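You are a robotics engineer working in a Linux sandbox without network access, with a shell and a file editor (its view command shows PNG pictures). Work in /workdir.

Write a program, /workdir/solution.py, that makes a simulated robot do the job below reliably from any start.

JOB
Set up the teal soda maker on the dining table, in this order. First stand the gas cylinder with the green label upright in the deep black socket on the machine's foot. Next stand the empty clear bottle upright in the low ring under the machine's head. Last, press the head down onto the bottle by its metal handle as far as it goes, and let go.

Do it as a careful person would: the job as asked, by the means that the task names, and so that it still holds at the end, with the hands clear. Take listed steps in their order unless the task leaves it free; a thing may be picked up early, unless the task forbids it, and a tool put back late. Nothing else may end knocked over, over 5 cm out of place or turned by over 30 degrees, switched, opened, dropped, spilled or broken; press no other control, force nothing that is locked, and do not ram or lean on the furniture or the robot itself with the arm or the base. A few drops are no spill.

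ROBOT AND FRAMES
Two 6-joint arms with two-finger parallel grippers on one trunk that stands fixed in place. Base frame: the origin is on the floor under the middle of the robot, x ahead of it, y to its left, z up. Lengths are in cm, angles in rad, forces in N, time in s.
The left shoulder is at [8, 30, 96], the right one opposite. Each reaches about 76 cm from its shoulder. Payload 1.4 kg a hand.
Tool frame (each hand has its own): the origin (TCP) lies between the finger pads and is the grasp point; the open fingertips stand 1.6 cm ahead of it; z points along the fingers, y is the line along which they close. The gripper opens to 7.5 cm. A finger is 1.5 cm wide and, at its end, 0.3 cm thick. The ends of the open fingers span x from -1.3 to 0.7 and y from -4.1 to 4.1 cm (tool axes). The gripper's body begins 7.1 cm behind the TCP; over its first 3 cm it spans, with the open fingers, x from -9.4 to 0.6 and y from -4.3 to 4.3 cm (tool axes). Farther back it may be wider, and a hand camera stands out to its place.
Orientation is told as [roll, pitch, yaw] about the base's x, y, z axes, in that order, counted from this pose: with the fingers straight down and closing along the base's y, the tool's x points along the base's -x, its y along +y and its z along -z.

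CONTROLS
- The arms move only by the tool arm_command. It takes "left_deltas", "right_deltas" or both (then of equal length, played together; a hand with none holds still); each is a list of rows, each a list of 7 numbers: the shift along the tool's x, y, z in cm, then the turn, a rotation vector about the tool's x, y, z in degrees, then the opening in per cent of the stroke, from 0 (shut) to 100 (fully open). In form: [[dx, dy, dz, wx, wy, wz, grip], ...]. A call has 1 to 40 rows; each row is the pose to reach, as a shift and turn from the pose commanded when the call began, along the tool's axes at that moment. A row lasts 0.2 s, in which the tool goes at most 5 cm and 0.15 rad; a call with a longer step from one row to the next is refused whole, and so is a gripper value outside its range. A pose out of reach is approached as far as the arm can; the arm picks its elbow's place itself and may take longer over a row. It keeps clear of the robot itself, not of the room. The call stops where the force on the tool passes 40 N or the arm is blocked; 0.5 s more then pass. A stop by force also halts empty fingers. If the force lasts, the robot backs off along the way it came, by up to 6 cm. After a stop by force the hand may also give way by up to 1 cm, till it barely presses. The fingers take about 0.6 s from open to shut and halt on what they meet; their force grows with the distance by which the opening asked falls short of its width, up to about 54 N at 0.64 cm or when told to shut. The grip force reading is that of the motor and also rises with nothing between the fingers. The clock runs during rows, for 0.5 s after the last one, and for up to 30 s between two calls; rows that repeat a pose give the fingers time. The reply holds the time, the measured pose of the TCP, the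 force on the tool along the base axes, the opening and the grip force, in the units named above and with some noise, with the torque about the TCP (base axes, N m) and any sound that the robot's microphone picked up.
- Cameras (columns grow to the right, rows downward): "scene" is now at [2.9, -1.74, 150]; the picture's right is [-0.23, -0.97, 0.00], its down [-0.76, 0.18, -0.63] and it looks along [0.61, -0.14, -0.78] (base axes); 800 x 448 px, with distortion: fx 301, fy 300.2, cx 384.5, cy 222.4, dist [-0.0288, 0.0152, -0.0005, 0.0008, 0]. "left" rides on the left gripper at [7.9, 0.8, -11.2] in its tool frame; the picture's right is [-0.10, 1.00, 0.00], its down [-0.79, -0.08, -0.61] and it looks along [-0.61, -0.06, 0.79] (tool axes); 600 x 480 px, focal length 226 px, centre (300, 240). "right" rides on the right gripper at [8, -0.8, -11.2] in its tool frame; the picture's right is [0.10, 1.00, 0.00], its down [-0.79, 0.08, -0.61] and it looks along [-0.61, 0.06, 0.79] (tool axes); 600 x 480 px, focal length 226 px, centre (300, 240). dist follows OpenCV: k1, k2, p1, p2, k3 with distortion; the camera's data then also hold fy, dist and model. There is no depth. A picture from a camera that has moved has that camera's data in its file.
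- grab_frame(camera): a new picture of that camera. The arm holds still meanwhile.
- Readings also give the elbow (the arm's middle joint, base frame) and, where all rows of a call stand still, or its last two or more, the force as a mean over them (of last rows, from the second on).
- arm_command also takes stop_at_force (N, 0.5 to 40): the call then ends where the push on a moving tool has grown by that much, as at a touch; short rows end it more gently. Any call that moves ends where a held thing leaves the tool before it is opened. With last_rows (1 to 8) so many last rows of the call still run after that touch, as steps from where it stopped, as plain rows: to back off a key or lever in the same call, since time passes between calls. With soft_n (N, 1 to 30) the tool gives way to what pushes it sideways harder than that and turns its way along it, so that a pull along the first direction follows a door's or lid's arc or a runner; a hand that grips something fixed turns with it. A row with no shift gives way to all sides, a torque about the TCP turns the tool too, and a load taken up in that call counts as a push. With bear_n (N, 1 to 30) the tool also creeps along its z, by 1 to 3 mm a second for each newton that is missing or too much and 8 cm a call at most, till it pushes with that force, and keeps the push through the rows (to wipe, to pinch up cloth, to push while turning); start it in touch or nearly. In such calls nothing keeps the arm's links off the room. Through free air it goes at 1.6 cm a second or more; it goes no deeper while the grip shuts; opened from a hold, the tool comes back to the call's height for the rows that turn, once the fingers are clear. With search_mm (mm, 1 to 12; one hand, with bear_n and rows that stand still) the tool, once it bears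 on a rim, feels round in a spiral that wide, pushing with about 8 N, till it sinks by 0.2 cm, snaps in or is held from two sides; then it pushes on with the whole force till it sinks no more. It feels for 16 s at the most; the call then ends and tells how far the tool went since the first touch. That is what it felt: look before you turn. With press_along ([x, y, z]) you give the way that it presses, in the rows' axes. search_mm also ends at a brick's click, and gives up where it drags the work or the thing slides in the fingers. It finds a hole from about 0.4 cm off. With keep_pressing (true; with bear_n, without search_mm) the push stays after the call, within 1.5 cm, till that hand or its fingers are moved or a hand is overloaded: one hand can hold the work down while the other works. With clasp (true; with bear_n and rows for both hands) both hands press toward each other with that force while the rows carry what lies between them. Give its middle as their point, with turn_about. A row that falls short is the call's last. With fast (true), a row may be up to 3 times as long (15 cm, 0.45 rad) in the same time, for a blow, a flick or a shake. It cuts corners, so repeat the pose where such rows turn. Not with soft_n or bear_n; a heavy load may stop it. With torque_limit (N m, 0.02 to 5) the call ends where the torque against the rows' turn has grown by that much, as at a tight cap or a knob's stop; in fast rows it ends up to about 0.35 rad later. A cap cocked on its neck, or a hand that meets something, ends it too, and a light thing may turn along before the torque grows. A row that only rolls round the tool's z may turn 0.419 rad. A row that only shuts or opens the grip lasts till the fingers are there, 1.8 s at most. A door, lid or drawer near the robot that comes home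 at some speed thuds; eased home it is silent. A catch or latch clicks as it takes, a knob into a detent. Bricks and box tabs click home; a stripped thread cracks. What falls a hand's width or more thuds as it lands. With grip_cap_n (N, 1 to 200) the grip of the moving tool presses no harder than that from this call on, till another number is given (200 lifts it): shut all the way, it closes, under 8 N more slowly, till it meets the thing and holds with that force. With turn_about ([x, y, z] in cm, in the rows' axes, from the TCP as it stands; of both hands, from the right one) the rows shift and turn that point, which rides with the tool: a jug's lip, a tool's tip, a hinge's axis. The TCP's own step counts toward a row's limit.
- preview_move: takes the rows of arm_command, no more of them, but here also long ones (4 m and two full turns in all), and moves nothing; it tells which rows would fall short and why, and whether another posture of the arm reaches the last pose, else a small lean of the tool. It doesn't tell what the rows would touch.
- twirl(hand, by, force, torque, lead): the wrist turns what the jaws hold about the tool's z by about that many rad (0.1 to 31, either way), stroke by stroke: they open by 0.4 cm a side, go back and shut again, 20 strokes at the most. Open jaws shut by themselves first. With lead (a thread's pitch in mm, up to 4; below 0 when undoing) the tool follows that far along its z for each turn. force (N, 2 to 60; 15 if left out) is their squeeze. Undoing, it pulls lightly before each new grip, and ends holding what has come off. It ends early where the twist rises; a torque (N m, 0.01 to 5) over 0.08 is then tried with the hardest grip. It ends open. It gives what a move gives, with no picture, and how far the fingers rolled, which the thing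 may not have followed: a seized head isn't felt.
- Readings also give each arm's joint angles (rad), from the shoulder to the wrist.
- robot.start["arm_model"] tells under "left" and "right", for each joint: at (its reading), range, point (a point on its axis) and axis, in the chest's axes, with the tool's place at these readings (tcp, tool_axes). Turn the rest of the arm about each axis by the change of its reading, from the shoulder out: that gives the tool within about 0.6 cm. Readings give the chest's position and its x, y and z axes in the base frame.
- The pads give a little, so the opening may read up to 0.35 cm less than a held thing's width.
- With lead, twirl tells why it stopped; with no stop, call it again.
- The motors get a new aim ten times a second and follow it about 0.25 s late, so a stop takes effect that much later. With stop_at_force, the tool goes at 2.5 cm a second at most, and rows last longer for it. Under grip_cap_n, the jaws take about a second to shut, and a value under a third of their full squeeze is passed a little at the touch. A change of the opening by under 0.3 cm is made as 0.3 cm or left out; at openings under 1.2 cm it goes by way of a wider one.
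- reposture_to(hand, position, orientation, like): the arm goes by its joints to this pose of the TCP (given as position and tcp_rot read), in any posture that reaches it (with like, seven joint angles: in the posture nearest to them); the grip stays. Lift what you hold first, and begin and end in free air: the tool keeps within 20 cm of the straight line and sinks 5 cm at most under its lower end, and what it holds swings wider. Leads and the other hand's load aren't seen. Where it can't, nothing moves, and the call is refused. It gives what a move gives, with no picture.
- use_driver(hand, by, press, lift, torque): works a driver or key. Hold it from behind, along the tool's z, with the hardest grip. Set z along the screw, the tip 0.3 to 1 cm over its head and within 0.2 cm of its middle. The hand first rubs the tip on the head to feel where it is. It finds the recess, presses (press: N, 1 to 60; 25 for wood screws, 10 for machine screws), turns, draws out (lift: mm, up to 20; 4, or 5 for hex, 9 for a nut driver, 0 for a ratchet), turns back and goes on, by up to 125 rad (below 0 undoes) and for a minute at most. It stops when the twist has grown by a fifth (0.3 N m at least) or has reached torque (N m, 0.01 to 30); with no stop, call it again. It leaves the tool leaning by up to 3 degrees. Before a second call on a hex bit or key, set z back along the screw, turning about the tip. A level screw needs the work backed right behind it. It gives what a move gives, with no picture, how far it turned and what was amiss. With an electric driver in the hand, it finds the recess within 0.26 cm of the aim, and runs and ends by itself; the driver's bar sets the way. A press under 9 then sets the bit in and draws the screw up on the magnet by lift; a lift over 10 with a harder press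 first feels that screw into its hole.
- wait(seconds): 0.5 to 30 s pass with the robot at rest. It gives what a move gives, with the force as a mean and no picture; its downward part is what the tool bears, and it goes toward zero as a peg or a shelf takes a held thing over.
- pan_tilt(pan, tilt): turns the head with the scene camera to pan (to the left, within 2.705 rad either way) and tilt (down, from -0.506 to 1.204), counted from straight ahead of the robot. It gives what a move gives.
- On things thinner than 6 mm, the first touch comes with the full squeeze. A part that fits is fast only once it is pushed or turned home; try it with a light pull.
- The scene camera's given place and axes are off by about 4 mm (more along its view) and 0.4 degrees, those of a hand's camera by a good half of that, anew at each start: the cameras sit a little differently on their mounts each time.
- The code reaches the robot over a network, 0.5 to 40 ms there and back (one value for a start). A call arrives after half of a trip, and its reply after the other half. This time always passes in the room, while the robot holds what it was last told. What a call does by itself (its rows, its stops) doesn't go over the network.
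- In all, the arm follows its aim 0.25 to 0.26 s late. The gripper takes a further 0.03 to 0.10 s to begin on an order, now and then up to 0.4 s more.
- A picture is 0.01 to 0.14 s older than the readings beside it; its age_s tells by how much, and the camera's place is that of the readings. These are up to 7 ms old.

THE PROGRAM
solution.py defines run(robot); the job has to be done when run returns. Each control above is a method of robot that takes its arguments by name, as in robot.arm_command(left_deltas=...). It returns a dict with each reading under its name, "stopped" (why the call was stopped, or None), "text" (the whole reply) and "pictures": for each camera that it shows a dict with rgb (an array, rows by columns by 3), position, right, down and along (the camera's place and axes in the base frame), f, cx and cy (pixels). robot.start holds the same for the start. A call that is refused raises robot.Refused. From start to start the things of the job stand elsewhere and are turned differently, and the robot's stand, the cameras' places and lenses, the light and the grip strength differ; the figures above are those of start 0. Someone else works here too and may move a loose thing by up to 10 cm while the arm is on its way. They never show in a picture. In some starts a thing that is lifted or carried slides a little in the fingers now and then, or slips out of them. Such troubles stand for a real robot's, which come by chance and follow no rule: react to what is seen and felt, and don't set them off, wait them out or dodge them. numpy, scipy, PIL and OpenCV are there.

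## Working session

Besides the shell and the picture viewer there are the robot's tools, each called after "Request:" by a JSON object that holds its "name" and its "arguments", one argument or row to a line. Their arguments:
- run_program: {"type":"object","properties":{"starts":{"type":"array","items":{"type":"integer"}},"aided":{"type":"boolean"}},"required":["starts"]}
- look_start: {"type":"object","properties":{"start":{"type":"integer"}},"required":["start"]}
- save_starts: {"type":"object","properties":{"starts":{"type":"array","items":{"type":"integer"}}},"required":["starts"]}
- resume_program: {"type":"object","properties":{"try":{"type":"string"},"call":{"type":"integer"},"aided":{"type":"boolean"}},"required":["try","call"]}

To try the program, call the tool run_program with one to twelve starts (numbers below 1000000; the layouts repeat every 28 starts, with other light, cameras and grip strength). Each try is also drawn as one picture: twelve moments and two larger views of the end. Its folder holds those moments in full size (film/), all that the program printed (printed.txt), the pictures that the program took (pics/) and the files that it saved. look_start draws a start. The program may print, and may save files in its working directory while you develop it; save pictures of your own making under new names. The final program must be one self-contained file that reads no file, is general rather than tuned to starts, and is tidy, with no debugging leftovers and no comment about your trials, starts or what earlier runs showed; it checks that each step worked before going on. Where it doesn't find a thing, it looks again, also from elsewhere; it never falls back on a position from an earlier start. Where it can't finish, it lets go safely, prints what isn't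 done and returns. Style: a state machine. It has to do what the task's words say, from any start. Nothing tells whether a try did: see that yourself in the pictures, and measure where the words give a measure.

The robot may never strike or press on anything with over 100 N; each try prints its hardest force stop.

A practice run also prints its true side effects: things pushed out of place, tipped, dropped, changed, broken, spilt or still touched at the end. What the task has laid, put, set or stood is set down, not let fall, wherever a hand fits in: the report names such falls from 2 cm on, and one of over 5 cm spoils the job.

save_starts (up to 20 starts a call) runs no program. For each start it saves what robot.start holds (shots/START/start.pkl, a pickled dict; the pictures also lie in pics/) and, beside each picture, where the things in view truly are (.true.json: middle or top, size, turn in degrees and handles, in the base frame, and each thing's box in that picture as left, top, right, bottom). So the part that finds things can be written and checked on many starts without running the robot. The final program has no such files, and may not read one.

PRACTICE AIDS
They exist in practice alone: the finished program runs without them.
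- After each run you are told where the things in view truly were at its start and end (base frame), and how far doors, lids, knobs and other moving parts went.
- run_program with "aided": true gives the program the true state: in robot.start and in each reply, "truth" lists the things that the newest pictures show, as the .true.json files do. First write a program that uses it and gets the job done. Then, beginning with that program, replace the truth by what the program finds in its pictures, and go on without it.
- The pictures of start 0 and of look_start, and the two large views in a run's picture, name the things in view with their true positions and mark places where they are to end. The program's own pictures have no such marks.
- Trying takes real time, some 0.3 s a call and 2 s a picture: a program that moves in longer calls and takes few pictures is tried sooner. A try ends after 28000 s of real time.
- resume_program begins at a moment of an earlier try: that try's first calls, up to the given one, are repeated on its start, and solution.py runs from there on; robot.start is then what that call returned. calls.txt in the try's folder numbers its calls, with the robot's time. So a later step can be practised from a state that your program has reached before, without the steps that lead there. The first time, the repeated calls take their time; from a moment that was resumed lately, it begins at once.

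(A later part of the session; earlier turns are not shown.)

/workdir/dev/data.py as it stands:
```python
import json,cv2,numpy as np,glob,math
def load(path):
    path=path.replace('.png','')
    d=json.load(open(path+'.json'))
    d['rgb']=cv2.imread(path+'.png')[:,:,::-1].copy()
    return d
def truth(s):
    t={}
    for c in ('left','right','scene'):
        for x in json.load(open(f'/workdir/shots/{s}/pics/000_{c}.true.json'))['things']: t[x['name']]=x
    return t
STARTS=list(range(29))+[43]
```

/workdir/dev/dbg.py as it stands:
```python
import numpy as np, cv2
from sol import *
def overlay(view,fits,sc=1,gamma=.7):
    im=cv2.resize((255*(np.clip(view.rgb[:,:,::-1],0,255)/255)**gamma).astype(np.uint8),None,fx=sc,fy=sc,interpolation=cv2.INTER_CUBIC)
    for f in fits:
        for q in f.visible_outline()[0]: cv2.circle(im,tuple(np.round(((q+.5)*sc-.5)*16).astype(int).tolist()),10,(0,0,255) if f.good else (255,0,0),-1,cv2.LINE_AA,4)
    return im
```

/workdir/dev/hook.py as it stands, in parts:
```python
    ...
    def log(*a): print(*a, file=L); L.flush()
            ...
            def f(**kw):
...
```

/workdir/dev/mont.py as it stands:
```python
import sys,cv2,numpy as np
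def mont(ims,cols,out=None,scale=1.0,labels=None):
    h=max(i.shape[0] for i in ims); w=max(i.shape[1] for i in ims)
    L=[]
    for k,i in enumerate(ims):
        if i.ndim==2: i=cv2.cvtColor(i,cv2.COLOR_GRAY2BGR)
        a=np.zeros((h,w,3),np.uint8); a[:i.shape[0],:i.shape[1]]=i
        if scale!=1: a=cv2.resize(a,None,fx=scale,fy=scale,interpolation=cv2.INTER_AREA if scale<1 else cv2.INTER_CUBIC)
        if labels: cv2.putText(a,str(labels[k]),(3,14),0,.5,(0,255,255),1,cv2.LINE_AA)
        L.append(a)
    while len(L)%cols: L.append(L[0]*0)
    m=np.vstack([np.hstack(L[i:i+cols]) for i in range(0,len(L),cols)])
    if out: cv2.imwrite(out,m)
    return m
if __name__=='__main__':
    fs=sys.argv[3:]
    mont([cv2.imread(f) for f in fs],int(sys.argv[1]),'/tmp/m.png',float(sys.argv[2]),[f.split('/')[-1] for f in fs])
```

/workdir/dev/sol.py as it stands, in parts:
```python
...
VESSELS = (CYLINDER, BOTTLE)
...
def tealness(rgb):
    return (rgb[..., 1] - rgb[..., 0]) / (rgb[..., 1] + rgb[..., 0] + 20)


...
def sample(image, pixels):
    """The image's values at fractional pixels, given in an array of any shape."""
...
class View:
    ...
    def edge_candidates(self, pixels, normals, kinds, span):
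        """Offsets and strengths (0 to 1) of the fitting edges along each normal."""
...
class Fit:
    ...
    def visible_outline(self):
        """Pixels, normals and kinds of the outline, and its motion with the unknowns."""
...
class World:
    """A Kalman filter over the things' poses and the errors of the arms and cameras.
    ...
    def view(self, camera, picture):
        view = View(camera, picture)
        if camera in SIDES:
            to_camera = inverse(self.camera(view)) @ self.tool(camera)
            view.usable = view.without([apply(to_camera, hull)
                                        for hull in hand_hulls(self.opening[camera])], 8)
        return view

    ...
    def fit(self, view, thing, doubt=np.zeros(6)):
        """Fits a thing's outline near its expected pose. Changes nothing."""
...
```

View /workdir/runs/007_start0/film.png

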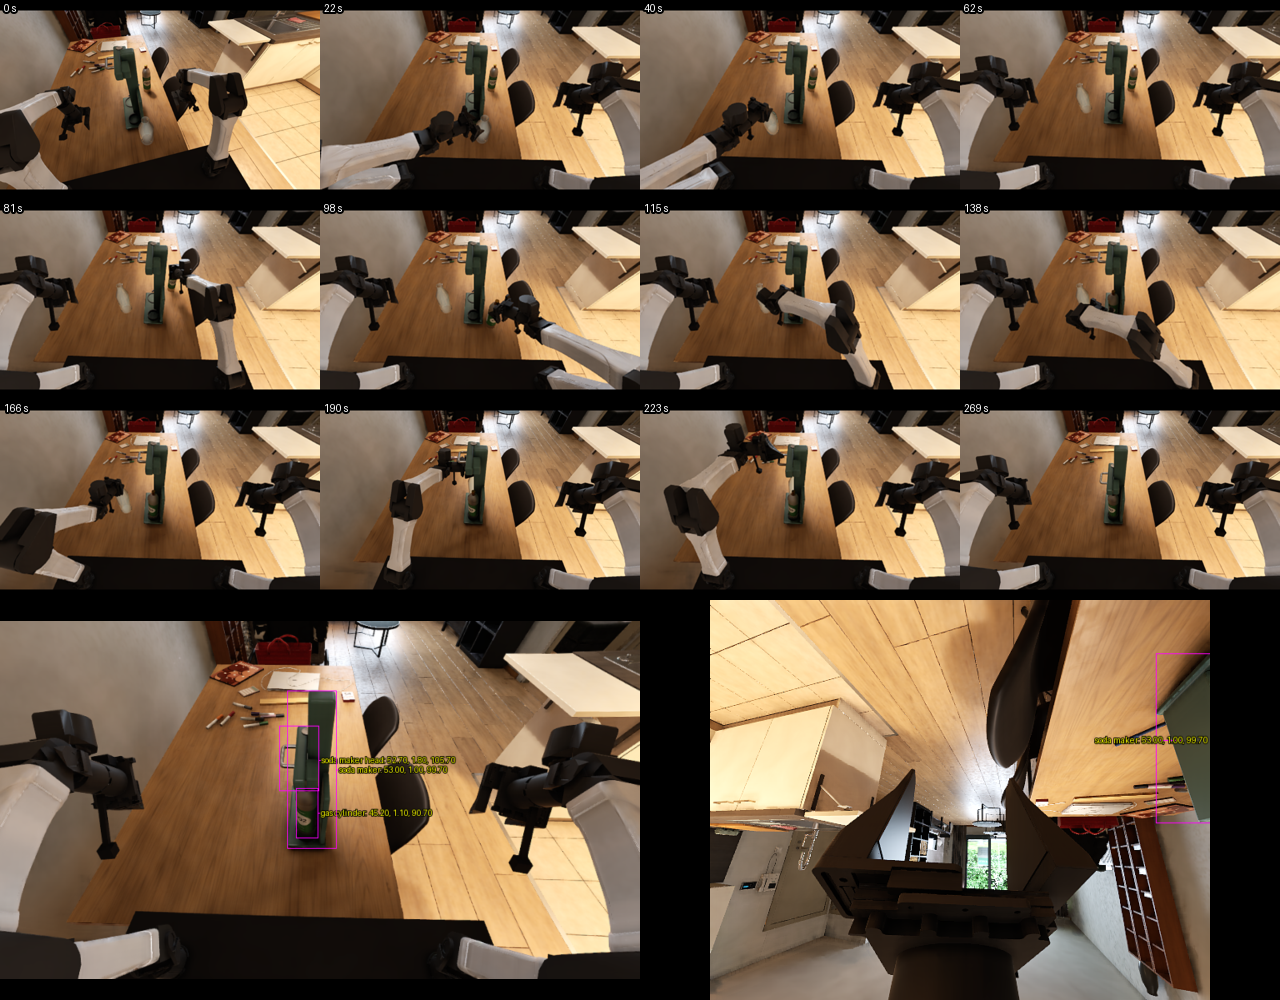

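```bash
cd /workdir/runs/007_start0 && grep -v '^    m' log.txt | cut -c1-190
```

```text
== begin call 0 t 0.0
   search 0 scene mac [53.6   1.69 75.85] 0.3
   search 0 scene gas table [ 19.65 -13.99   0.  ] tilt [0. 0.] ERR [0.75 0.01 0.  ] true tilt 0
   search 0 scene bot table [-22.31  -5.68   0.  ] tilt [0. 0.] ERR [ 0.29 -0.08  0.  ] true tilt 0
   BAD 0.40/112 d1.2 0 left mac [53.11  1.68 75.85] 0.2 zero [0. 0. 0. 0. 0. 0.] base [0. 0. 0.]
   fit 0.58/46 d1.0 0 left gas table [ 19.6  -13.97   0.  ] tilt [0. 0.] ERR [0.7  0.03 0.  ] true tilt 0
   BAD 0.00/0 d0.0 0 left bot table [-22.31  -5.68   0.  ] tilt [0. 0.] ERR [ 0.29 -0.08  0.  ] true tilt 0
   fit 0.56/30 d0.6 0 right mac [53.08  1.68 75.86] 0.2 zero [-0.18 -0.01 -0.09 -0.66 -0.35  1.22] base [ 0.19 -0.07 -0.01]
   BAD 0.00/0 d0.0 0 right gas table [ 19.6  -13.97   0.  ] tilt [0. 0.] ERR [0.7  0.03 0.  ] true tilt 0
   BAD 0.52/18 d1.4 0 right bot table [-22.31  -5.68   0.  ] tilt [0. 0.] ERR [ 0.29 -0.08  0.  ] true tilt 0
== survey call 0 t 0.0
   fit 0.51/338 d0.5 2 scene mac [53.    1.72 75.85] 0.3
   fit 0.48/189 d0.3 2 scene gas table [ 19.61 -14.05   0.  ] tilt [-0.  0.] ERR [ 0.71 -0.05  0.  ] true tilt 0
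   fit 0.53/152 d0.4 2 scene bot table [-22.28  -5.69  -0.  ] tilt [-0.03  0.01] ERR [ 0.31 -0.09 -0.  ] true tilt 0
== choose call 2 t 4.5
== approach call 2 t 4.5 left bottle dip 15 [51.03 21.67 75.85]
   fit 0.41/232 d2.0 7 left mac [53.09  1.63 75.83] 0.3 zero [-0.06 -0.53 -0.18 -2.35  1.37 -0.25] base [-1.11  0.66 -0.12]
   fit 0.45/165 d1.7 7 left bot table [-22.83  -6.14   0.04] tilt [0.01 0.01] ERR [-0.23 -0.54  0.04] true tilt 0
== grasp call 8 t 20.0
   BAD 0.16/105 d1.2 9 left mac [53.11  1.63 75.87] 0.3 zero [ 0.15 -0.52  0.03 -2.91  1.09 -0.15] base [-1.26  0.57 -0.33]
   fit 0.51/93 d2.2 9 left bot table [-22.58  -6.12   0.04] tilt [0.04 0.03] ERR [ 0.03 -0.51  0.04] true tilt 0
   BAD 0.11/107 d0.8 12 left mac [53.14  1.61 75.85] 0.2 zero [ 0.33  0.15  0.06 -3.31  0.56  0.12] base [-1.48  0.51 -0.27]
   fit 0.47/82 d0.8 12 left bot table [-22.48  -5.98   0.05] tilt [0.06 0.04] ERR [ 0.13 -0.37  0.05] true tilt 0
   BAD 0.14/92 d0.9 14 left mac [53.15  1.61 75.85] 0.2 zero [ 0.35  0.2  -0.01 -3.3   0.56  0.17] base [-1.49  0.5  -0.28]
   fit 0.48/73 d0.8 14 left bot table [-22.66  -5.98   0.06] tilt [0.05 0.01] ERR [-0.05 -0.38  0.06] true tilt 0
== lift call 19 t 29.7
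   BAD 0.18/106 d1.0 23 left mac [53.15  1.61 75.86] 0.2 zero [ 0.37  0.27 -0.06 -3.38  0.52  0.15] base [-1.52  0.49 -0.32]
   fit 0.48/46 d1.2 23 left bot left [-22.51  -6.15   2.43] tilt [0.21 0.3 ] grip [-0.03 -0.02 22.97] ERR [ 0.04 -0.39  0.23] true tilt 1
== carry call 23 t 33.8
   fit 0.66/197 d0.3 24 scene mac [53.16  1.6  75.86] 0.2
   fit 0.48/189 d0.2 24 scene gas table [ 19.57 -14.06   0.01] tilt [ 0.01 -0.02] ERR [ 0.67 -0.06  0.01] true tilt 0
   BAD 0.31/127 d0.8 30 left mac [53.17  1.6  75.86] 0.2 zero [ 0.39  0.31 -0.04 -3.47  0.54  0.12] base [-1.43  0.48 -0.32]
   fit 0.37/45 d0.2 30 left bot left [-12.24  15.46   1.47] tilt [0.62 0.12] grip [-0.05 -0.02 22.98] ERR [0.4  0.09 0.07] true tilt 1
   BAD 0.33/91 d0.6 34 left mac [53.17  1.6  75.86] 0.2 zero [ 0.39  0.31 -0.04 -3.47  0.54  0.12] base [-1.43  0.48 -0.32]
   fit 0.51/45 d0.6 34 left bot left [-2.19 20.3   2.19] tilt [ 0.44 -0.25] grip [ 0.01 -0.02 23.04] ERR [0.21 0.34 0.09] true tilt 1
== set_down call 34 t 45.1
   BAD 0.32/88 d0.7 40 left mac [53.17  1.6  75.86] 0.2 zero [ 0.39  0.31 -0.04 -3.45  0.54  0.13] base [-1.43  0.48 -0.32]
   fit 0.51/45 d0.3 40 left bot left [-2.03 20.14 -0.01] tilt [-0.12 -0.08] grip [ 0.04 -0.02 23.05] ERR [ 0.05  0.22 -0.11] true tilt 1
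== let_go call 40 t 51.0
== survey call 47 t 62.2
   fit 0.54/339 d0.2 49 scene mac [53.17  1.61 75.86] 0.2
   fit 0.48/189 d0.1 49 scene gas table [ 19.58 -14.07   0.01] tilt [ 0.   -0.02] ERR [ 0.68 -0.08  0.01] true tilt 0
   fit 0.47/166 d0.7 49 scene bot table [-1.61 19.57 -0.02] tilt [-0.01  0.01] ERR [ 0.29 -0.23 -0.02] true tilt 0
== choose call 49 t 63.2
== approach call 49 t 63.2 right gas cylinder dip 22 [44.95  1.62 78.06]
   fit 0.52/62 d1.0 52 right mac [53.15  1.61 75.88] 0.2 zero [ 0.36  0.14 -0.04 -0.71 -0.76  2.1 ] base [ 0.21  0.22 -0.12]
   fit 0.53/191 d0.9 52 right gas table [ 19.38 -13.63   0.04] tilt [ 0.1  -0.03] ERR [0.5  0.37 0.04] true tilt 0
== grasp call 53 t 72.4
   BAD 0.74/22 d0.6 54 right mac [53.16  1.61 75.88] 0.2 zero [ 0.32  0.15 -0.03 -0.82 -0.75  2.08] base [ 0.17  0.26 -0.13]
   fit 0.58/160 d1.5 54 right gas table [ 19.14 -13.86   0.08] tilt [ 0.08 -0.05] ERR [0.25 0.12 0.08] true tilt 0
   BAD 0.67/19 d1.5 57 right mac [53.14  1.6  75.9 ] 0.2 zero [ 0.43  0.12 -0.4  -0.2  -0.83  2.14] base [ 0.35  0.26 -0.24]
   fit 0.60/136 d1.2 57 right gas table [ 19.16 -14.12   0.09] tilt [ 0.08 -0.08] ERR [ 0.28 -0.14  0.09] true tilt 0
   BAD 0.68/19 d1.7 60 right mac [53.14  1.59 75.89] 0.2 zero [ 0.46  0.19 -0.43 -0.22 -0.9   2.15] base [ 0.34  0.26 -0.21]
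   fit 0.63/74 d1.0 60 right gas table [ 19.06 -14.15   0.1 ] tilt [ 0.12 -0.04] ERR [ 0.19 -0.16  0.1 ] true tilt 0
== lift call 63 t 80.8
   BAD 0.66/23 d1.4 67 right mac [53.15  1.6  75.89] 0.2 zero [ 0.5   0.24 -0.38 -0.44 -0.9   2.27] base [ 0.31  0.23 -0.19]
   fit 0.70/57 d1.1 67 right gas right [ 18.95 -14.29   5.57] tilt [0.61 0.49] grip [-0.08 -0.01 15.9 ] ERR [ 0.39 -0.08  0.77] true tilt 1
== carry call 67 t 86.0
   fit 0.55/339 d0.2 68 scene mac [53.15  1.59 75.89] 0.2
   fit 0.47/166 d0.3 68 scene bot table [-1.62 19.55 -0.01] tilt [-0.02  0.03] ERR [ 0.28 -0.25 -0.01] true tilt 0
   fit 0.65/53 d0.9 75 right mac [53.16  1.6  75.87] 0.2 zero [ 0.4   0.38 -0.44 -0.53 -0.88  2.14] base [ 0.21  0.37 -0.15]
   fit 0.48/55 d0.3 75 right gas right [ -9.7  -14.17   5.46] tilt [-0.17  0.01] grip [-0.06 -0.01 15.92] ERR [ 0.17 -0.07  0.26] true tilt 1
   BAD 0.32/103 d0.8 80 right mac [53.16  1.6  75.87] 0.2 zero [ 0.4   0.37 -0.43 -0.52 -0.88  2.14] base [ 0.22  0.37 -0.15]
   fit 0.65/54 d0.9 80 right gas right [-18.99  -1.91   4.94] tilt [0.04 0.37] grip [-0.17 -0.02 15.87] ERR [0.12 0.27 0.44] true tilt 1
   fit 0.53/45 d1.3 92 right mac [53.18  1.59 75.88] 0.2 zero [ 0.62  0.35 -0.55 -0.34 -0.94  2.21] base [ 0.15  0.27 -0.24]
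   fit 0.64/56 d1.1 92 right gas right [-8.78 -0.05  5.46] tilt [ 0.59 -0.23] grip [-0.14  0.   15.91] ERR [-0.05  0.    0.36] true tilt 1
== set_down call 92 t 113.1
   fit 0.57/175 d0.4 99 scene mac [53.2   1.59 75.88] 0.2
   BAD 0.20/28 d0.8 99 scene gas right [-8.32 -0.22  5.  ] tilt [0.19 0.59] grip [-0.14  0.   15.91] ERR [-0.08  0.01  0.49] true tilt 2
   fit 0.57/176 d0.3 106 scene mac [53.22  1.58 75.88] 0.2
   BAD 0.17/29 d0.7 106 scene gas right [-8.11  0.13  5.52] tilt [-0.29 -0.15] grip [-0.14  0.   15.91] ERR [-0.07  0.09  0.42] true tilt 2
   fit 0.59/55 d1.1 114 right mac [53.22  1.58 75.87] 0.2 zero [ 0.67  0.24 -0.48 -0.25 -1.14  2.21] base [ 0.18  0.24 -0.22]
   fit 0.60/55 d1.2 114 right gas right [-8.05  0.24  2.61] tilt [ 0.31 -0.63] grip [-0.12  0.02 15.87] ERR [-0.08  0.01  0.41] true tilt 1
== let_go call 114 t 130.2
   fit 0.54/121 d1.2 122 right mac [53.22  1.58 75.87] 0.2 zero [ 0.71  0.23 -0.5  -0.07 -1.16  2.31] base [ 0.22  0.29 -0.23]
   fit 0.42/144 d1.3 122 right gas table [-7.93  0.13  2.71] tilt [ 1.33 -0.4 ] ERR [ 0.16 -0.06  0.51] true tilt 0
== survey call 122 t 140.5
   fit 0.65/200 d0.1 124 scene mac [53.15  1.57 75.88] 0.2
   BAD 0.29/122 d0.7 124 scene gas table [-7.94  0.12  2.71] tilt [ 1.34 -0.4 ] ERR [ 0.15 -0.07  0.51] true tilt 0
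   fit 0.43/133 d0.4 124 scene bot table [-1.76 19.5  -0.  ] tilt [-0.03  0.04] ERR [ 0.13 -0.29 -0.  ] true tilt 0
== choose call 124 t 141.7
== approach call 124 t 141.7 left bottle dip 8 [60.65  1.6  78.08]
   fit 0.46/201 d0.7 129 left mac [53.19  1.57 75.86] 0.2 zero [ 0.34  0.4  -0.13 -3.42  0.53  0.1 ] base [-1.56  0.45 -0.26]
   fit 0.42/165 d0.6 129 left bot table [-1.47 19.37 -0.  ] tilt [0.02 0.06] ERR [ 0.44 -0.42 -0.  ] true tilt 0
== grasp call 130 t 154.6
   BAD 0.37/68 d0.8 131 left mac [53.2   1.57 75.87] 0.2 zero [ 0.36  0.42 -0.17 -3.4   0.54  0.12] base [-1.58  0.42 -0.23]
   fit 0.39/83 d0.6 131 left bot table [-1.56 19.43  0.02] tilt [0.03 0.07] ERR [ 0.34 -0.35  0.02] true tilt 0
   fit 0.46/71 d1.9 135 left mac [53.19  1.57 75.86] 0.2 zero [ 0.34  0.28 -0.39 -3.13  0.72  0.03] base [-1.57  0.42 -0.31]
   fit 0.45/75 d1.6 135 left bot table [-1.6  19.9   0.12] tilt [0.03 0.14] ERR [0.3  0.13 0.12] true tilt 0
   BAD 0.39/84 d1.4 138 left mac [53.19  1.57 75.86] 0.2 zero [ 0.31  0.38 -0.47 -3.16  0.83 -0.02] base [-1.61  0.37 -0.34]
   fit 0.44/70 d0.9 138 left bot table [-1.6  20.05  0.13] tilt [0.1  0.14] ERR [0.32 0.28 0.13] true tilt 0
== lift call 141 t 163.9
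   BAD 0.32/99 d0.8 145 left mac [53.19  1.58 75.88] 0.2 zero [ 0.28  0.45 -0.54 -3.21  0.86 -0.06] base [-1.62  0.37 -0.37]
   fit 0.50/42 d0.4 145 left bot left [-1.86 20.24  3.61] tilt [ 0.4  -0.24] grip [ 0.12  0.   23.15] ERR [0.12 0.19 0.31] true tilt 0
== carry call 145 t 168.4
   fit 0.56/285 d0.4 146 scene mac [53.24  1.58 75.87] 0.2
   BAD 0.26/162 d1.0 146 scene gas table [-8.02  0.13  2.74] tilt [ 1.38 -0.4 ] ERR [ 0.08 -0.06  0.53] true tilt 0
   BAD 0.39/70 d0.9 151 left mac [53.24  1.58 75.87] 0.2 zero [ 0.27  0.45 -0.55 -3.19  0.87 -0.06] base [-1.6   0.38 -0.38]
   fit 0.41/45 d1.1 151 left bot left [3.95 9.09 3.65] tilt [-2.13  1.95] grip [ 0.12  0.   23.21] ERR [ 0.48 -0.39  0.24] true tilt 1
   fit 0.42/48 d1.4 164 left mac [53.22  1.59 75.86] 0.2 zero [ 0.17  0.2  -0.31 -2.95  1.04 -0.16] base [-1.44  0.28 -0.3 ]
   fit 0.49/42 d2.3 164 left bot left [6.87 1.4  3.61] tilt [ 1.74 -3.69] grip [ 0.22  0.01 23.16] ERR [ 0.15 -0.11  0.38] true tilt 2
== set_down call 164 t 185.5
   fit 0.53/287 d0.4 171 scene mac [53.25  1.59 75.86] 0.2
   fit 0.66/37 d0.5 171 scene bot left [ 7.26 -0.17  3.65] tilt [0.18 0.62] grip [ 0.27  0.01 23.18] ERR [0.2  0.17 0.35] true tilt 2
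   fit 0.52/287 d0.2 178 scene mac [53.26  1.59 75.86] 0.2
   fit 0.64/38 d0.8 178 scene bot left [7.38 0.03 3.35] tilt [0.17 0.11] grip [ 0.31  0.01 23.19] ERR [0.12 0.05 0.34] true tilt 1
   BAD 0.32/35 d0.6 183 left mac [53.26  1.59 75.86] 0.2 zero [ 0.23  0.21 -0.28 -2.99  1.01 -0.11] base [-1.42  0.28 -0.3 ]
   fit 0.44/42 d0.3 183 left bot left [7.34 0.12 2.48] tilt [ 0.15 -0.48] grip [ 0.28  0.01 23.21] ERR [0.08 0.02 0.18] true tilt 1
== let_go call 183 t 200.1
   BAD 0.36/196 d1.5 191 left mac [53.26  1.59 75.86] 0.2 zero [ 0.23  0.21 -0.28 -2.99  1.01 -0.11] base [-1.43  0.28 -0.3 ]
   fit 0.48/150 d0.7 191 left bot table [7.34 0.29 2.24] tilt [ 0.23 -0.08] ERR [0.09 0.57 0.04] true tilt 0
== survey call 191 t 210.2
   fit 0.56/285 d0.2 193 scene mac [53.31  1.52 75.86] 0.2
   BAD 0.27/161 d1.1 193 scene gas table [-8.08  0.13  2.74] tilt [ 1.42 -0.41] ERR [ 0.03 -0.06  0.54] true tilt 0
   fit 0.67/47 d0.9 193 scene bot table [ 7.37 -0.04  2.3 ] tilt [ 0.37 -0.36] ERR [0.16 0.18 0.1 ] true tilt 0
== choose call 193 t 211.5
== reach_handle call 193 t 211.5
   BAD 0.34/106 d0.3 196 left mac [53.3   1.57 75.86] 0.2 zero [ 0.19  0.23 -0.27 -3.04  0.95 -0.11] base [-1.4   0.29 -0.32]
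== press call 197 t 217.8
== check_head call 234 t 262.7
```

```bash
cd /workdir/dev && cat > rp.py <<'E'
# replay of single fits from a run: python3 rp.py run cols scale pic...
from dbg import *
from mont import mont
from data import load
import pickle,sys,glob
np.set_printoptions(precision=2,suppress=True,linewidth=200)
def rundir(r): return glob.glob(f'/workdir/runs/{r}')[0]
def snaps(r): return pickle.load(open(rundir(r)+'/log.pkl','rb'))['snaps']
def restore(r,s):
    w=World(); th={t.name:t for t in (w.machine,*VESSELS)}
    w.x,w.P=s['x'].copy(),s['P'].copy()
    for k in('joints','opening','read','load','give'): setattr(w,k,dict(s[k]))
    for n,(p,m,v) in s['things'].items(): w.parent[th[n]],w.mount[th[n]],w.pivot[th[n]]=p,m,v
    w.machine.slide=s['slide']
    v=w.view(s['camera'],load(f"{rundir(r)}/pics/{s['pic']:03d}_{s['camera']}"))
    return w,v,th
if __name__=='__main__':
    r=sys.argv[1]; S=snaps(r); ims=[]; lab=[]
    for p in map(int,sys.argv[4:]):
        ss=[s for s in S if s['pic']==p]; fs=[]
        for s in ss:
            w,v,th=restore(r,s); fs.append(w.fit(v,th[s['thing']],*s['args']))
        ims.append(overlay(v,fs,float(sys.argv[3]))); lab.append(f'{p} '+' '.join('%.2f/%d'%(f.support,f.count) for f in fs))
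    mont(ims,int(sys.argv[2]),'/tmp/m.png',1,lab)
E
python3 rp.py 007_start0 3 1 7 9 30 80 164 191 196 122 52
```

```text
Traceback (most recent call last):
  File "/workdir/dev/rp.py", line 22, in <module>
    w,v,th=restore(r,s); fs.append(w.fit(v,th[s['thing']],*s['args']))
           ~~~~~~~^^^^^
  File "/workdir/dev/rp.py", line 15, in restore
    v=w.view(s['camera'],load(f"{rundir(r)}/pics/{s['pic']:03d}_{s['camera']}"))
                         ~~~~^^^^^^^^^^^^^^^^^^^^^^^^^^^^^^^^^^^^^^^^^^^^^^^^^^
  File "/workdir/dev/data.py", line 4, in load
    d=json.load(open(path+'.json'))
                ~~~~^^^^^^^^^^^^^^
FileNotFoundError: [Errno 2] No such file or directory: '/workdir/runs/007_start0/pics/007_left.json'
```

View /tmp/m.png

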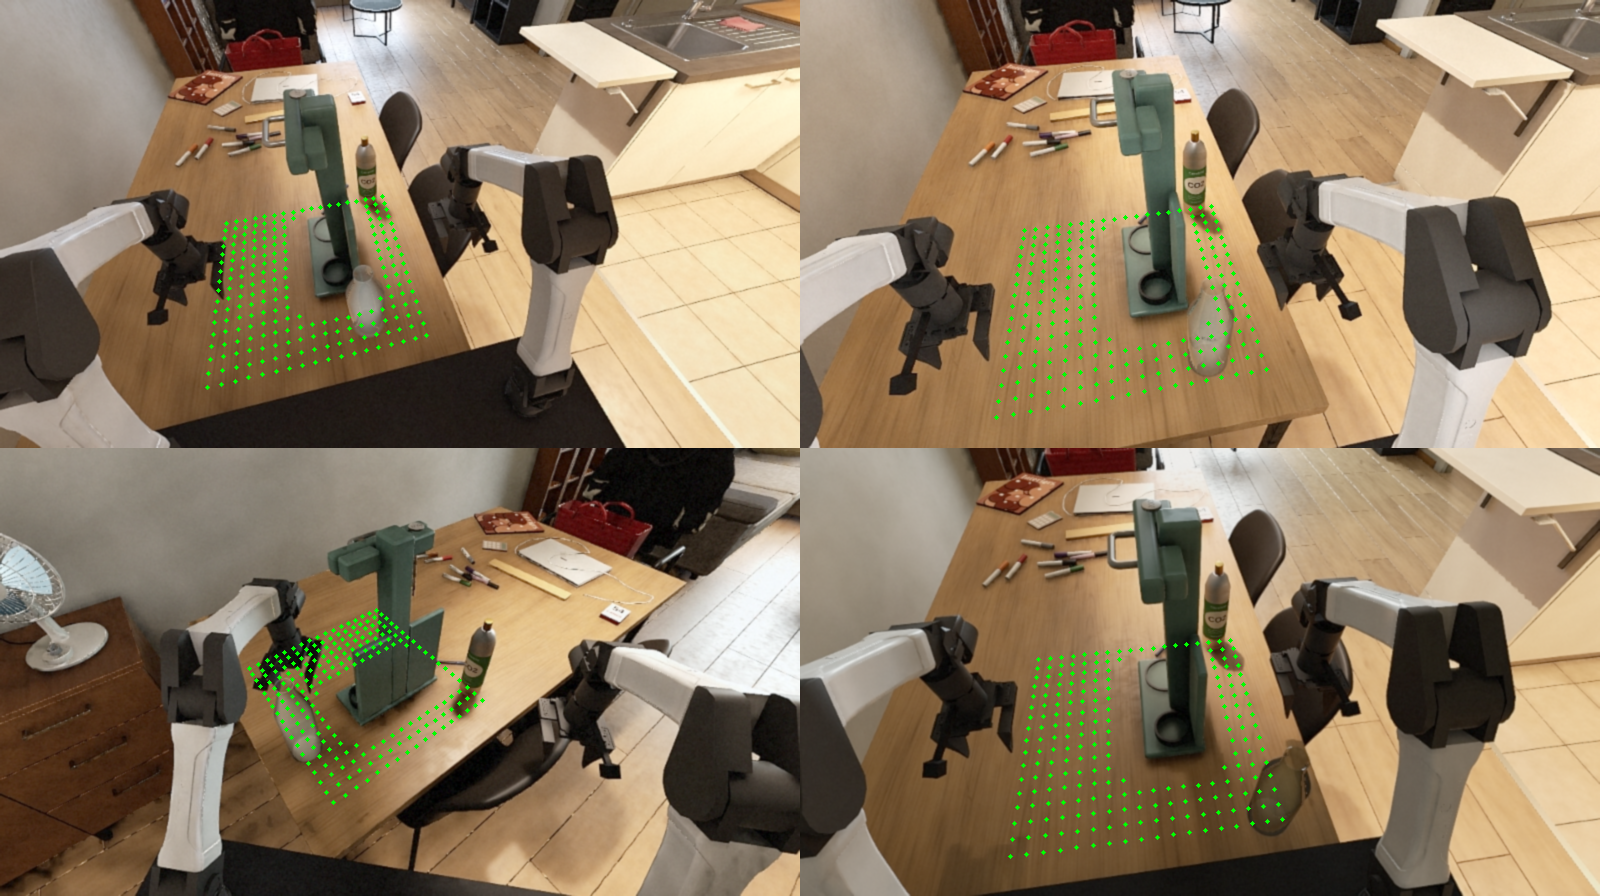

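```bash
cd /workdir/runs/007_start0 && ls pics/*.png | xargs -n1 basename | tr '\n' ' '; head -12 calls.txt | cut -c1-120; du -sh .; df -h /workdir | tail -1
```

```text
000_left.png 000_right.png 000_scene.png 002_scene.png 009_left.png 011_left.png 015_left.png 017_left.png 028_left.png 029_scene.png 036_left.png 041_left.png 048_left.png 059_scene.png 063_right.png 065_right.png 068_right.png 072_right.png 081_right.png 082_scene.png 090_right.png 096_right.png 110_right.png 118_scene.png 125_scene.png 134_right.png 143_right.png 145_scene.png 151_left.png 153_left.png 158_left.png 161_left.png 169_left.png 170_scene.png 175_left.png 189_left.png 197_scene.png 204_scene.png 209_left.png 218_left.png 220_scene.png 223_left.png 1 4.5 s pan_tilt
2 4.5 s grab_frame
3 10.7 s arm_command
4 11.4 s arm_command
5 16.1 s arm_command
6 17.4 s arm_command
7 17.4 s grab_frame
8 20.0 s arm_command
9 20.1 s grab_frame
10 21.7 s arm_command
11 22.4 s arm_command
12 22.4 s grab_frame
30M	.
/dev/vda        252G  2.1G   80G   3% /
```

```bash
cd /workdir/dev && python3 - <<'E'
s=open('rp.py').read()
s=s.replace("def restore(r,s):","""import functools
@functools.lru_cache(None)
def picmap(r):
    g=[int(l.split()[0]) for l in open(rundir(r)+'/calls.txt') if 'grab_frame' in l]
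    return dict(zip(g,[f for f in sorted(glob.glob(rundir(r)+'/pics/*.png'),key=lambda f:int(f.split('/')[-1].split('_')[0])) if '/000_' not in f]))
def restore(r,s):""").replace('''load(f"{rundir(r)}/pics/{s['pic']:03d}_{s['camera']}")''','''load(picmap(r)[s['pic']] if s['pic'] else f"{rundir(r)}/pics/000_{s['camera']}")''')
open('rp.py','w').write(s)
E
python3 rp.py 007_start0 3 1 7 9 30 80 164 191 196 122 52
```

```text
(no output)
```

View /tmp/m.png

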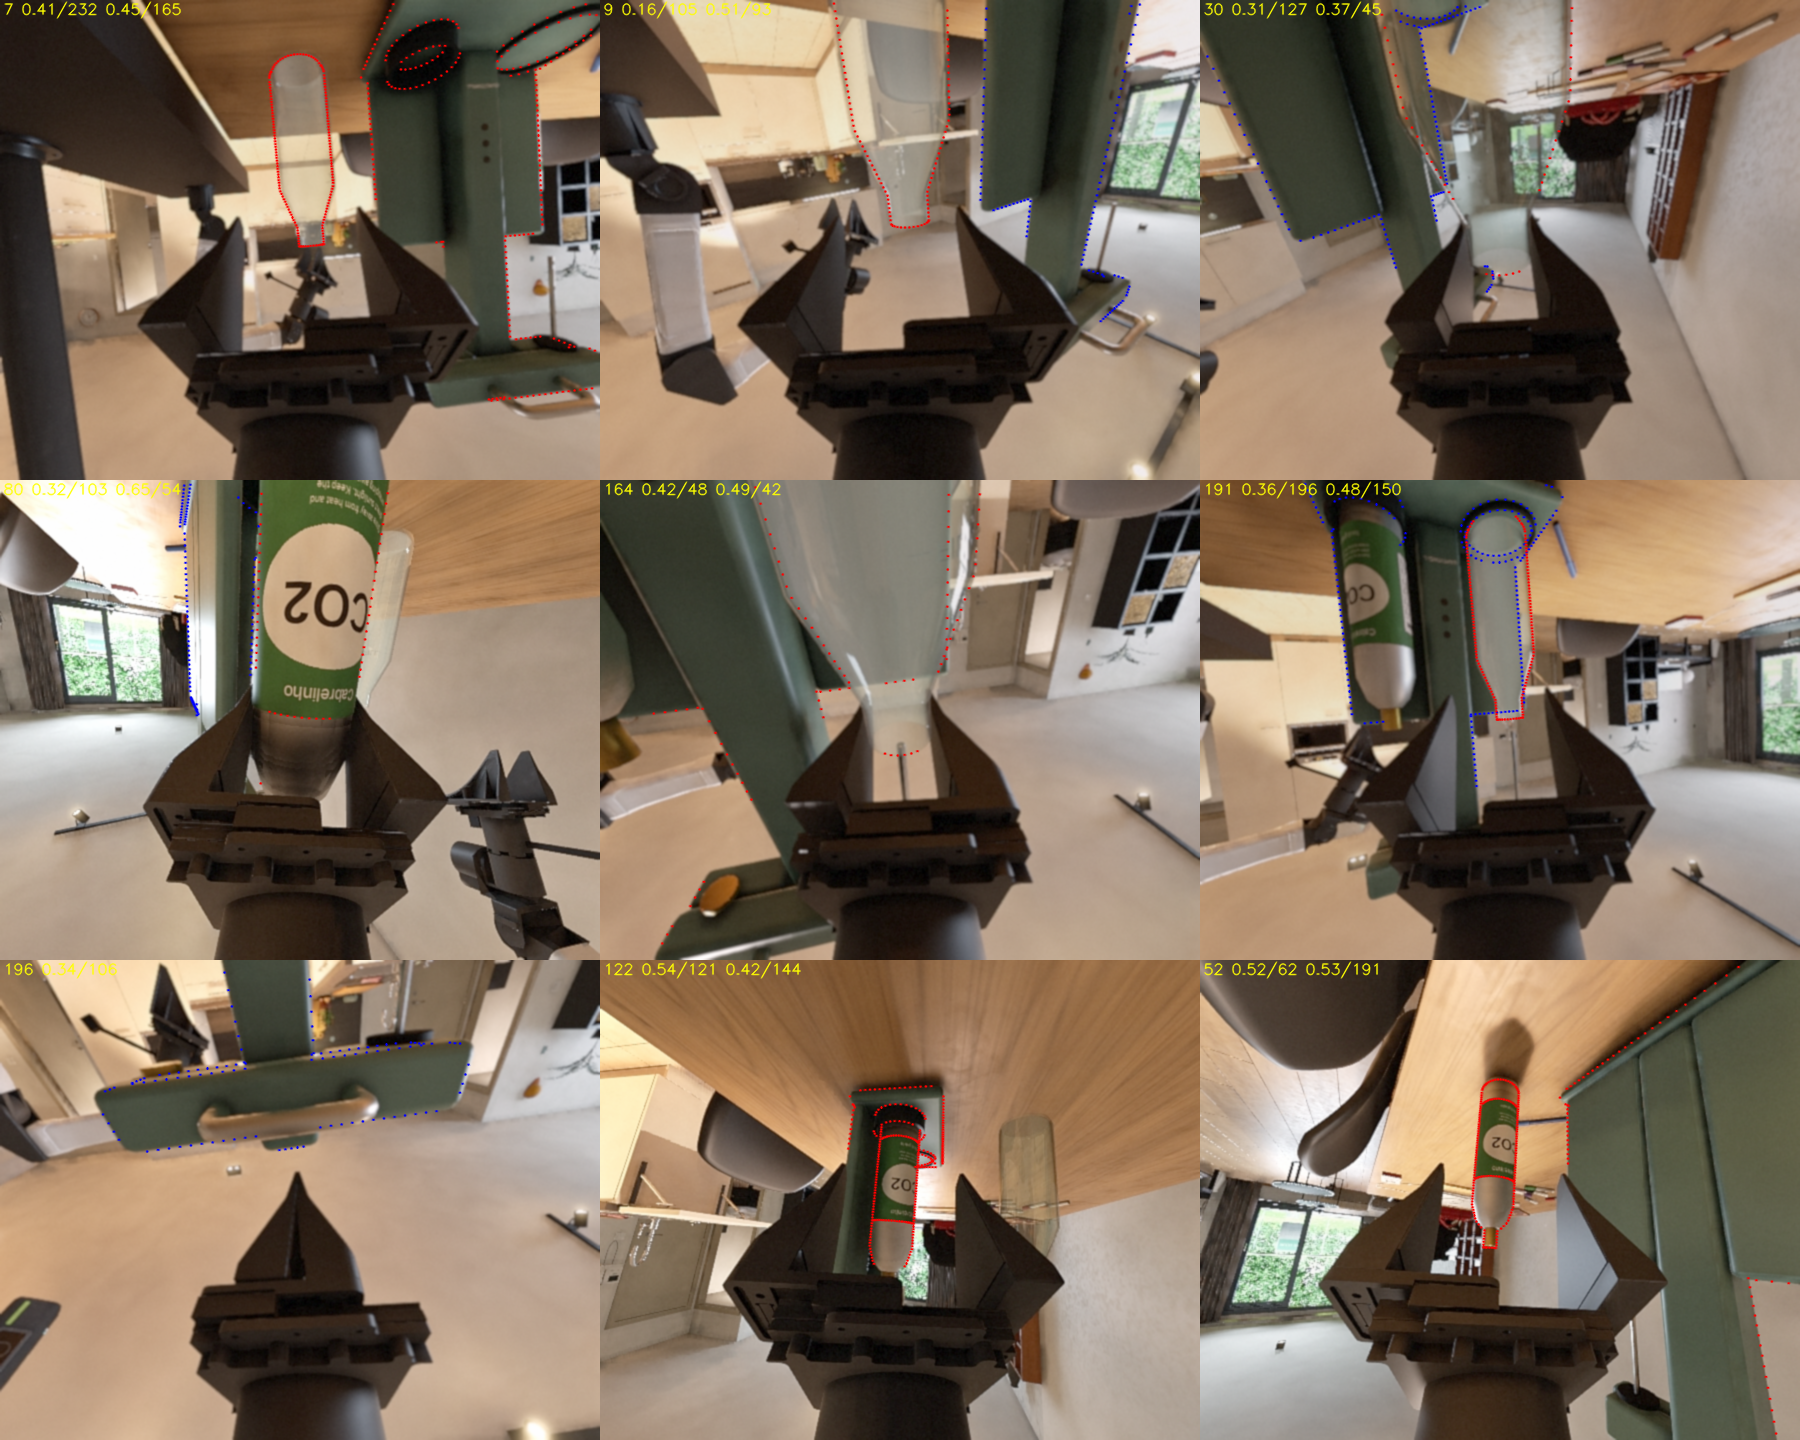

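```bash
cd /workdir/dev && cat > t6.py <<'E'
from rp import *
r='007_start0'; S=snaps(r)
for p in (9,196):
    s=[s for s in S if s['pic']==p][0]; w,v,th=restore(r,s); f=w.fit(v,w.machine)
    px,n,k,_=f.visible_outline(); off,st=v.edge_candidates(px,n,k,4)
    for i in range(0,len(px),12):
        prof=sample(v.rgb,px[i]+np.array([-8,-5,-3,-2,0,2,3,6])[:,None]*n[i]); print(px[i].round(),off[i,0].round(1),st[i,0].round(2),tealness(prof),prof[1].round(),prof[-1].round())
E
python3 t6.py
```

```text
[430. 201.] -2.5 0.0 [0.02 0.02 0.02 0.01 0.   0.   0.   0.01] [30. 32. 22.] [122. 125. 120.]
[530.  44.] -2.5 0.0 [-0.15 -0.09 -0.07 -0.06 -0.04 -0.04 -0.04 -0.03] [57. 46. 31.] [232. 218. 206.]
[508. 142.] 1.6 0.36 [ 0.02  0.03  0.03  0.03 -0.03 -0.07 -0.07 -0.05] [42. 45. 34.] [71. 63. 61.]
[491. 218.] -2.5 0.0 [0.02 0.03 0.02 0.01 0.   0.   0.   0.  ] [48. 51. 41.] [209. 210. 215.]
[401. 207.] 0.2 0.42 [ 0.06  0.06  0.06  0.05  0.01 -0.   -0.   -0.  ] [31. 36. 26.] [184. 183. 183.]
[385.  50.] 2.0 0.56 [ 0.01 -0.02 -0.03 -0.03 -0.05 -0.08 -0.1  -0.12] [50. 47. 32.] [32. 23. 18.]
[382. 152.] -0.3 0.33 [ 0.02  0.01 -0.01 -0.02 -0.05 -0.06 -0.06 -0.06] [48. 49. 34.] [127. 110.  97.]
[503. 318.] -1.3 0.01 [-0.02 -0.04 -0.05 -0.06 -0.08 -0.09 -0.1  -0.09] [95. 86. 74.] [123. 101.  83.]
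[522. 277.] -2.5 0.0 [-0.03 -0.03 -0.02 -0.02 -0.01 -0.01 -0.01 -0.01] [58. 54. 45.] [151. 147. 146.]
[279. 190.] -0.6 0.9 [ 0.05  0.05  0.   -0.05 -0.11 -0.12 -0.13 -0.13] [38. 44. 32.] [191. 144. 103.]
[309.  19.] 0.8 0.6 [ 0.04  0.06  0.04  0.03 -0.05 -0.08 -0.06 -0.02] [56. 65. 63.] [255. 245. 205.]
[200. 114.] -0.3 0.45 [-0.01 -0.05 -0.09 -0.12 -0.15 -0.15 -0.15 -0.16] [41. 36. 21.] [142. 101.  63.]
[388.  89.] -0.4 0.38 [-0.01 -0.03 -0.05 -0.07 -0.1  -0.11 -0.12 -0.09] [44. 41. 25.] [4. 2. 0.]
[223. 180.] -2.5 0.0 [-0.13 -0.13 -0.13 -0.13 -0.14 -0.14 -0.13 -0.11] [95. 71. 53.] [166. 131. 102.]
[405. 155.] 1.3 0.31 [ 0.04  0.03  0.02 -0.   -0.05 -0.09 -0.1  -0.11] [57. 61. 46.] [125.  99.  82.]
[113. 171.] 0.8 0.72 [ 0.04  0.05  0.03  0.02 -0.04 -0.06 -0.06 -0.06] [42. 47. 35.] [158. 139. 128.]
[217. 107.] -3.5 0.0 [-0.09 -0.15 -0.15 -0.16 -0.16 -0.14 -0.12 -0.07] [128.  93.  58.] [154. 132. 118.]
[386.  84.] -2.5 0.0 [-0.05 -0.1  -0.11 -0.12 -0.14 -0.04 -0.04 -0.03] [73. 58. 36.] [3. 2. 1.]
```

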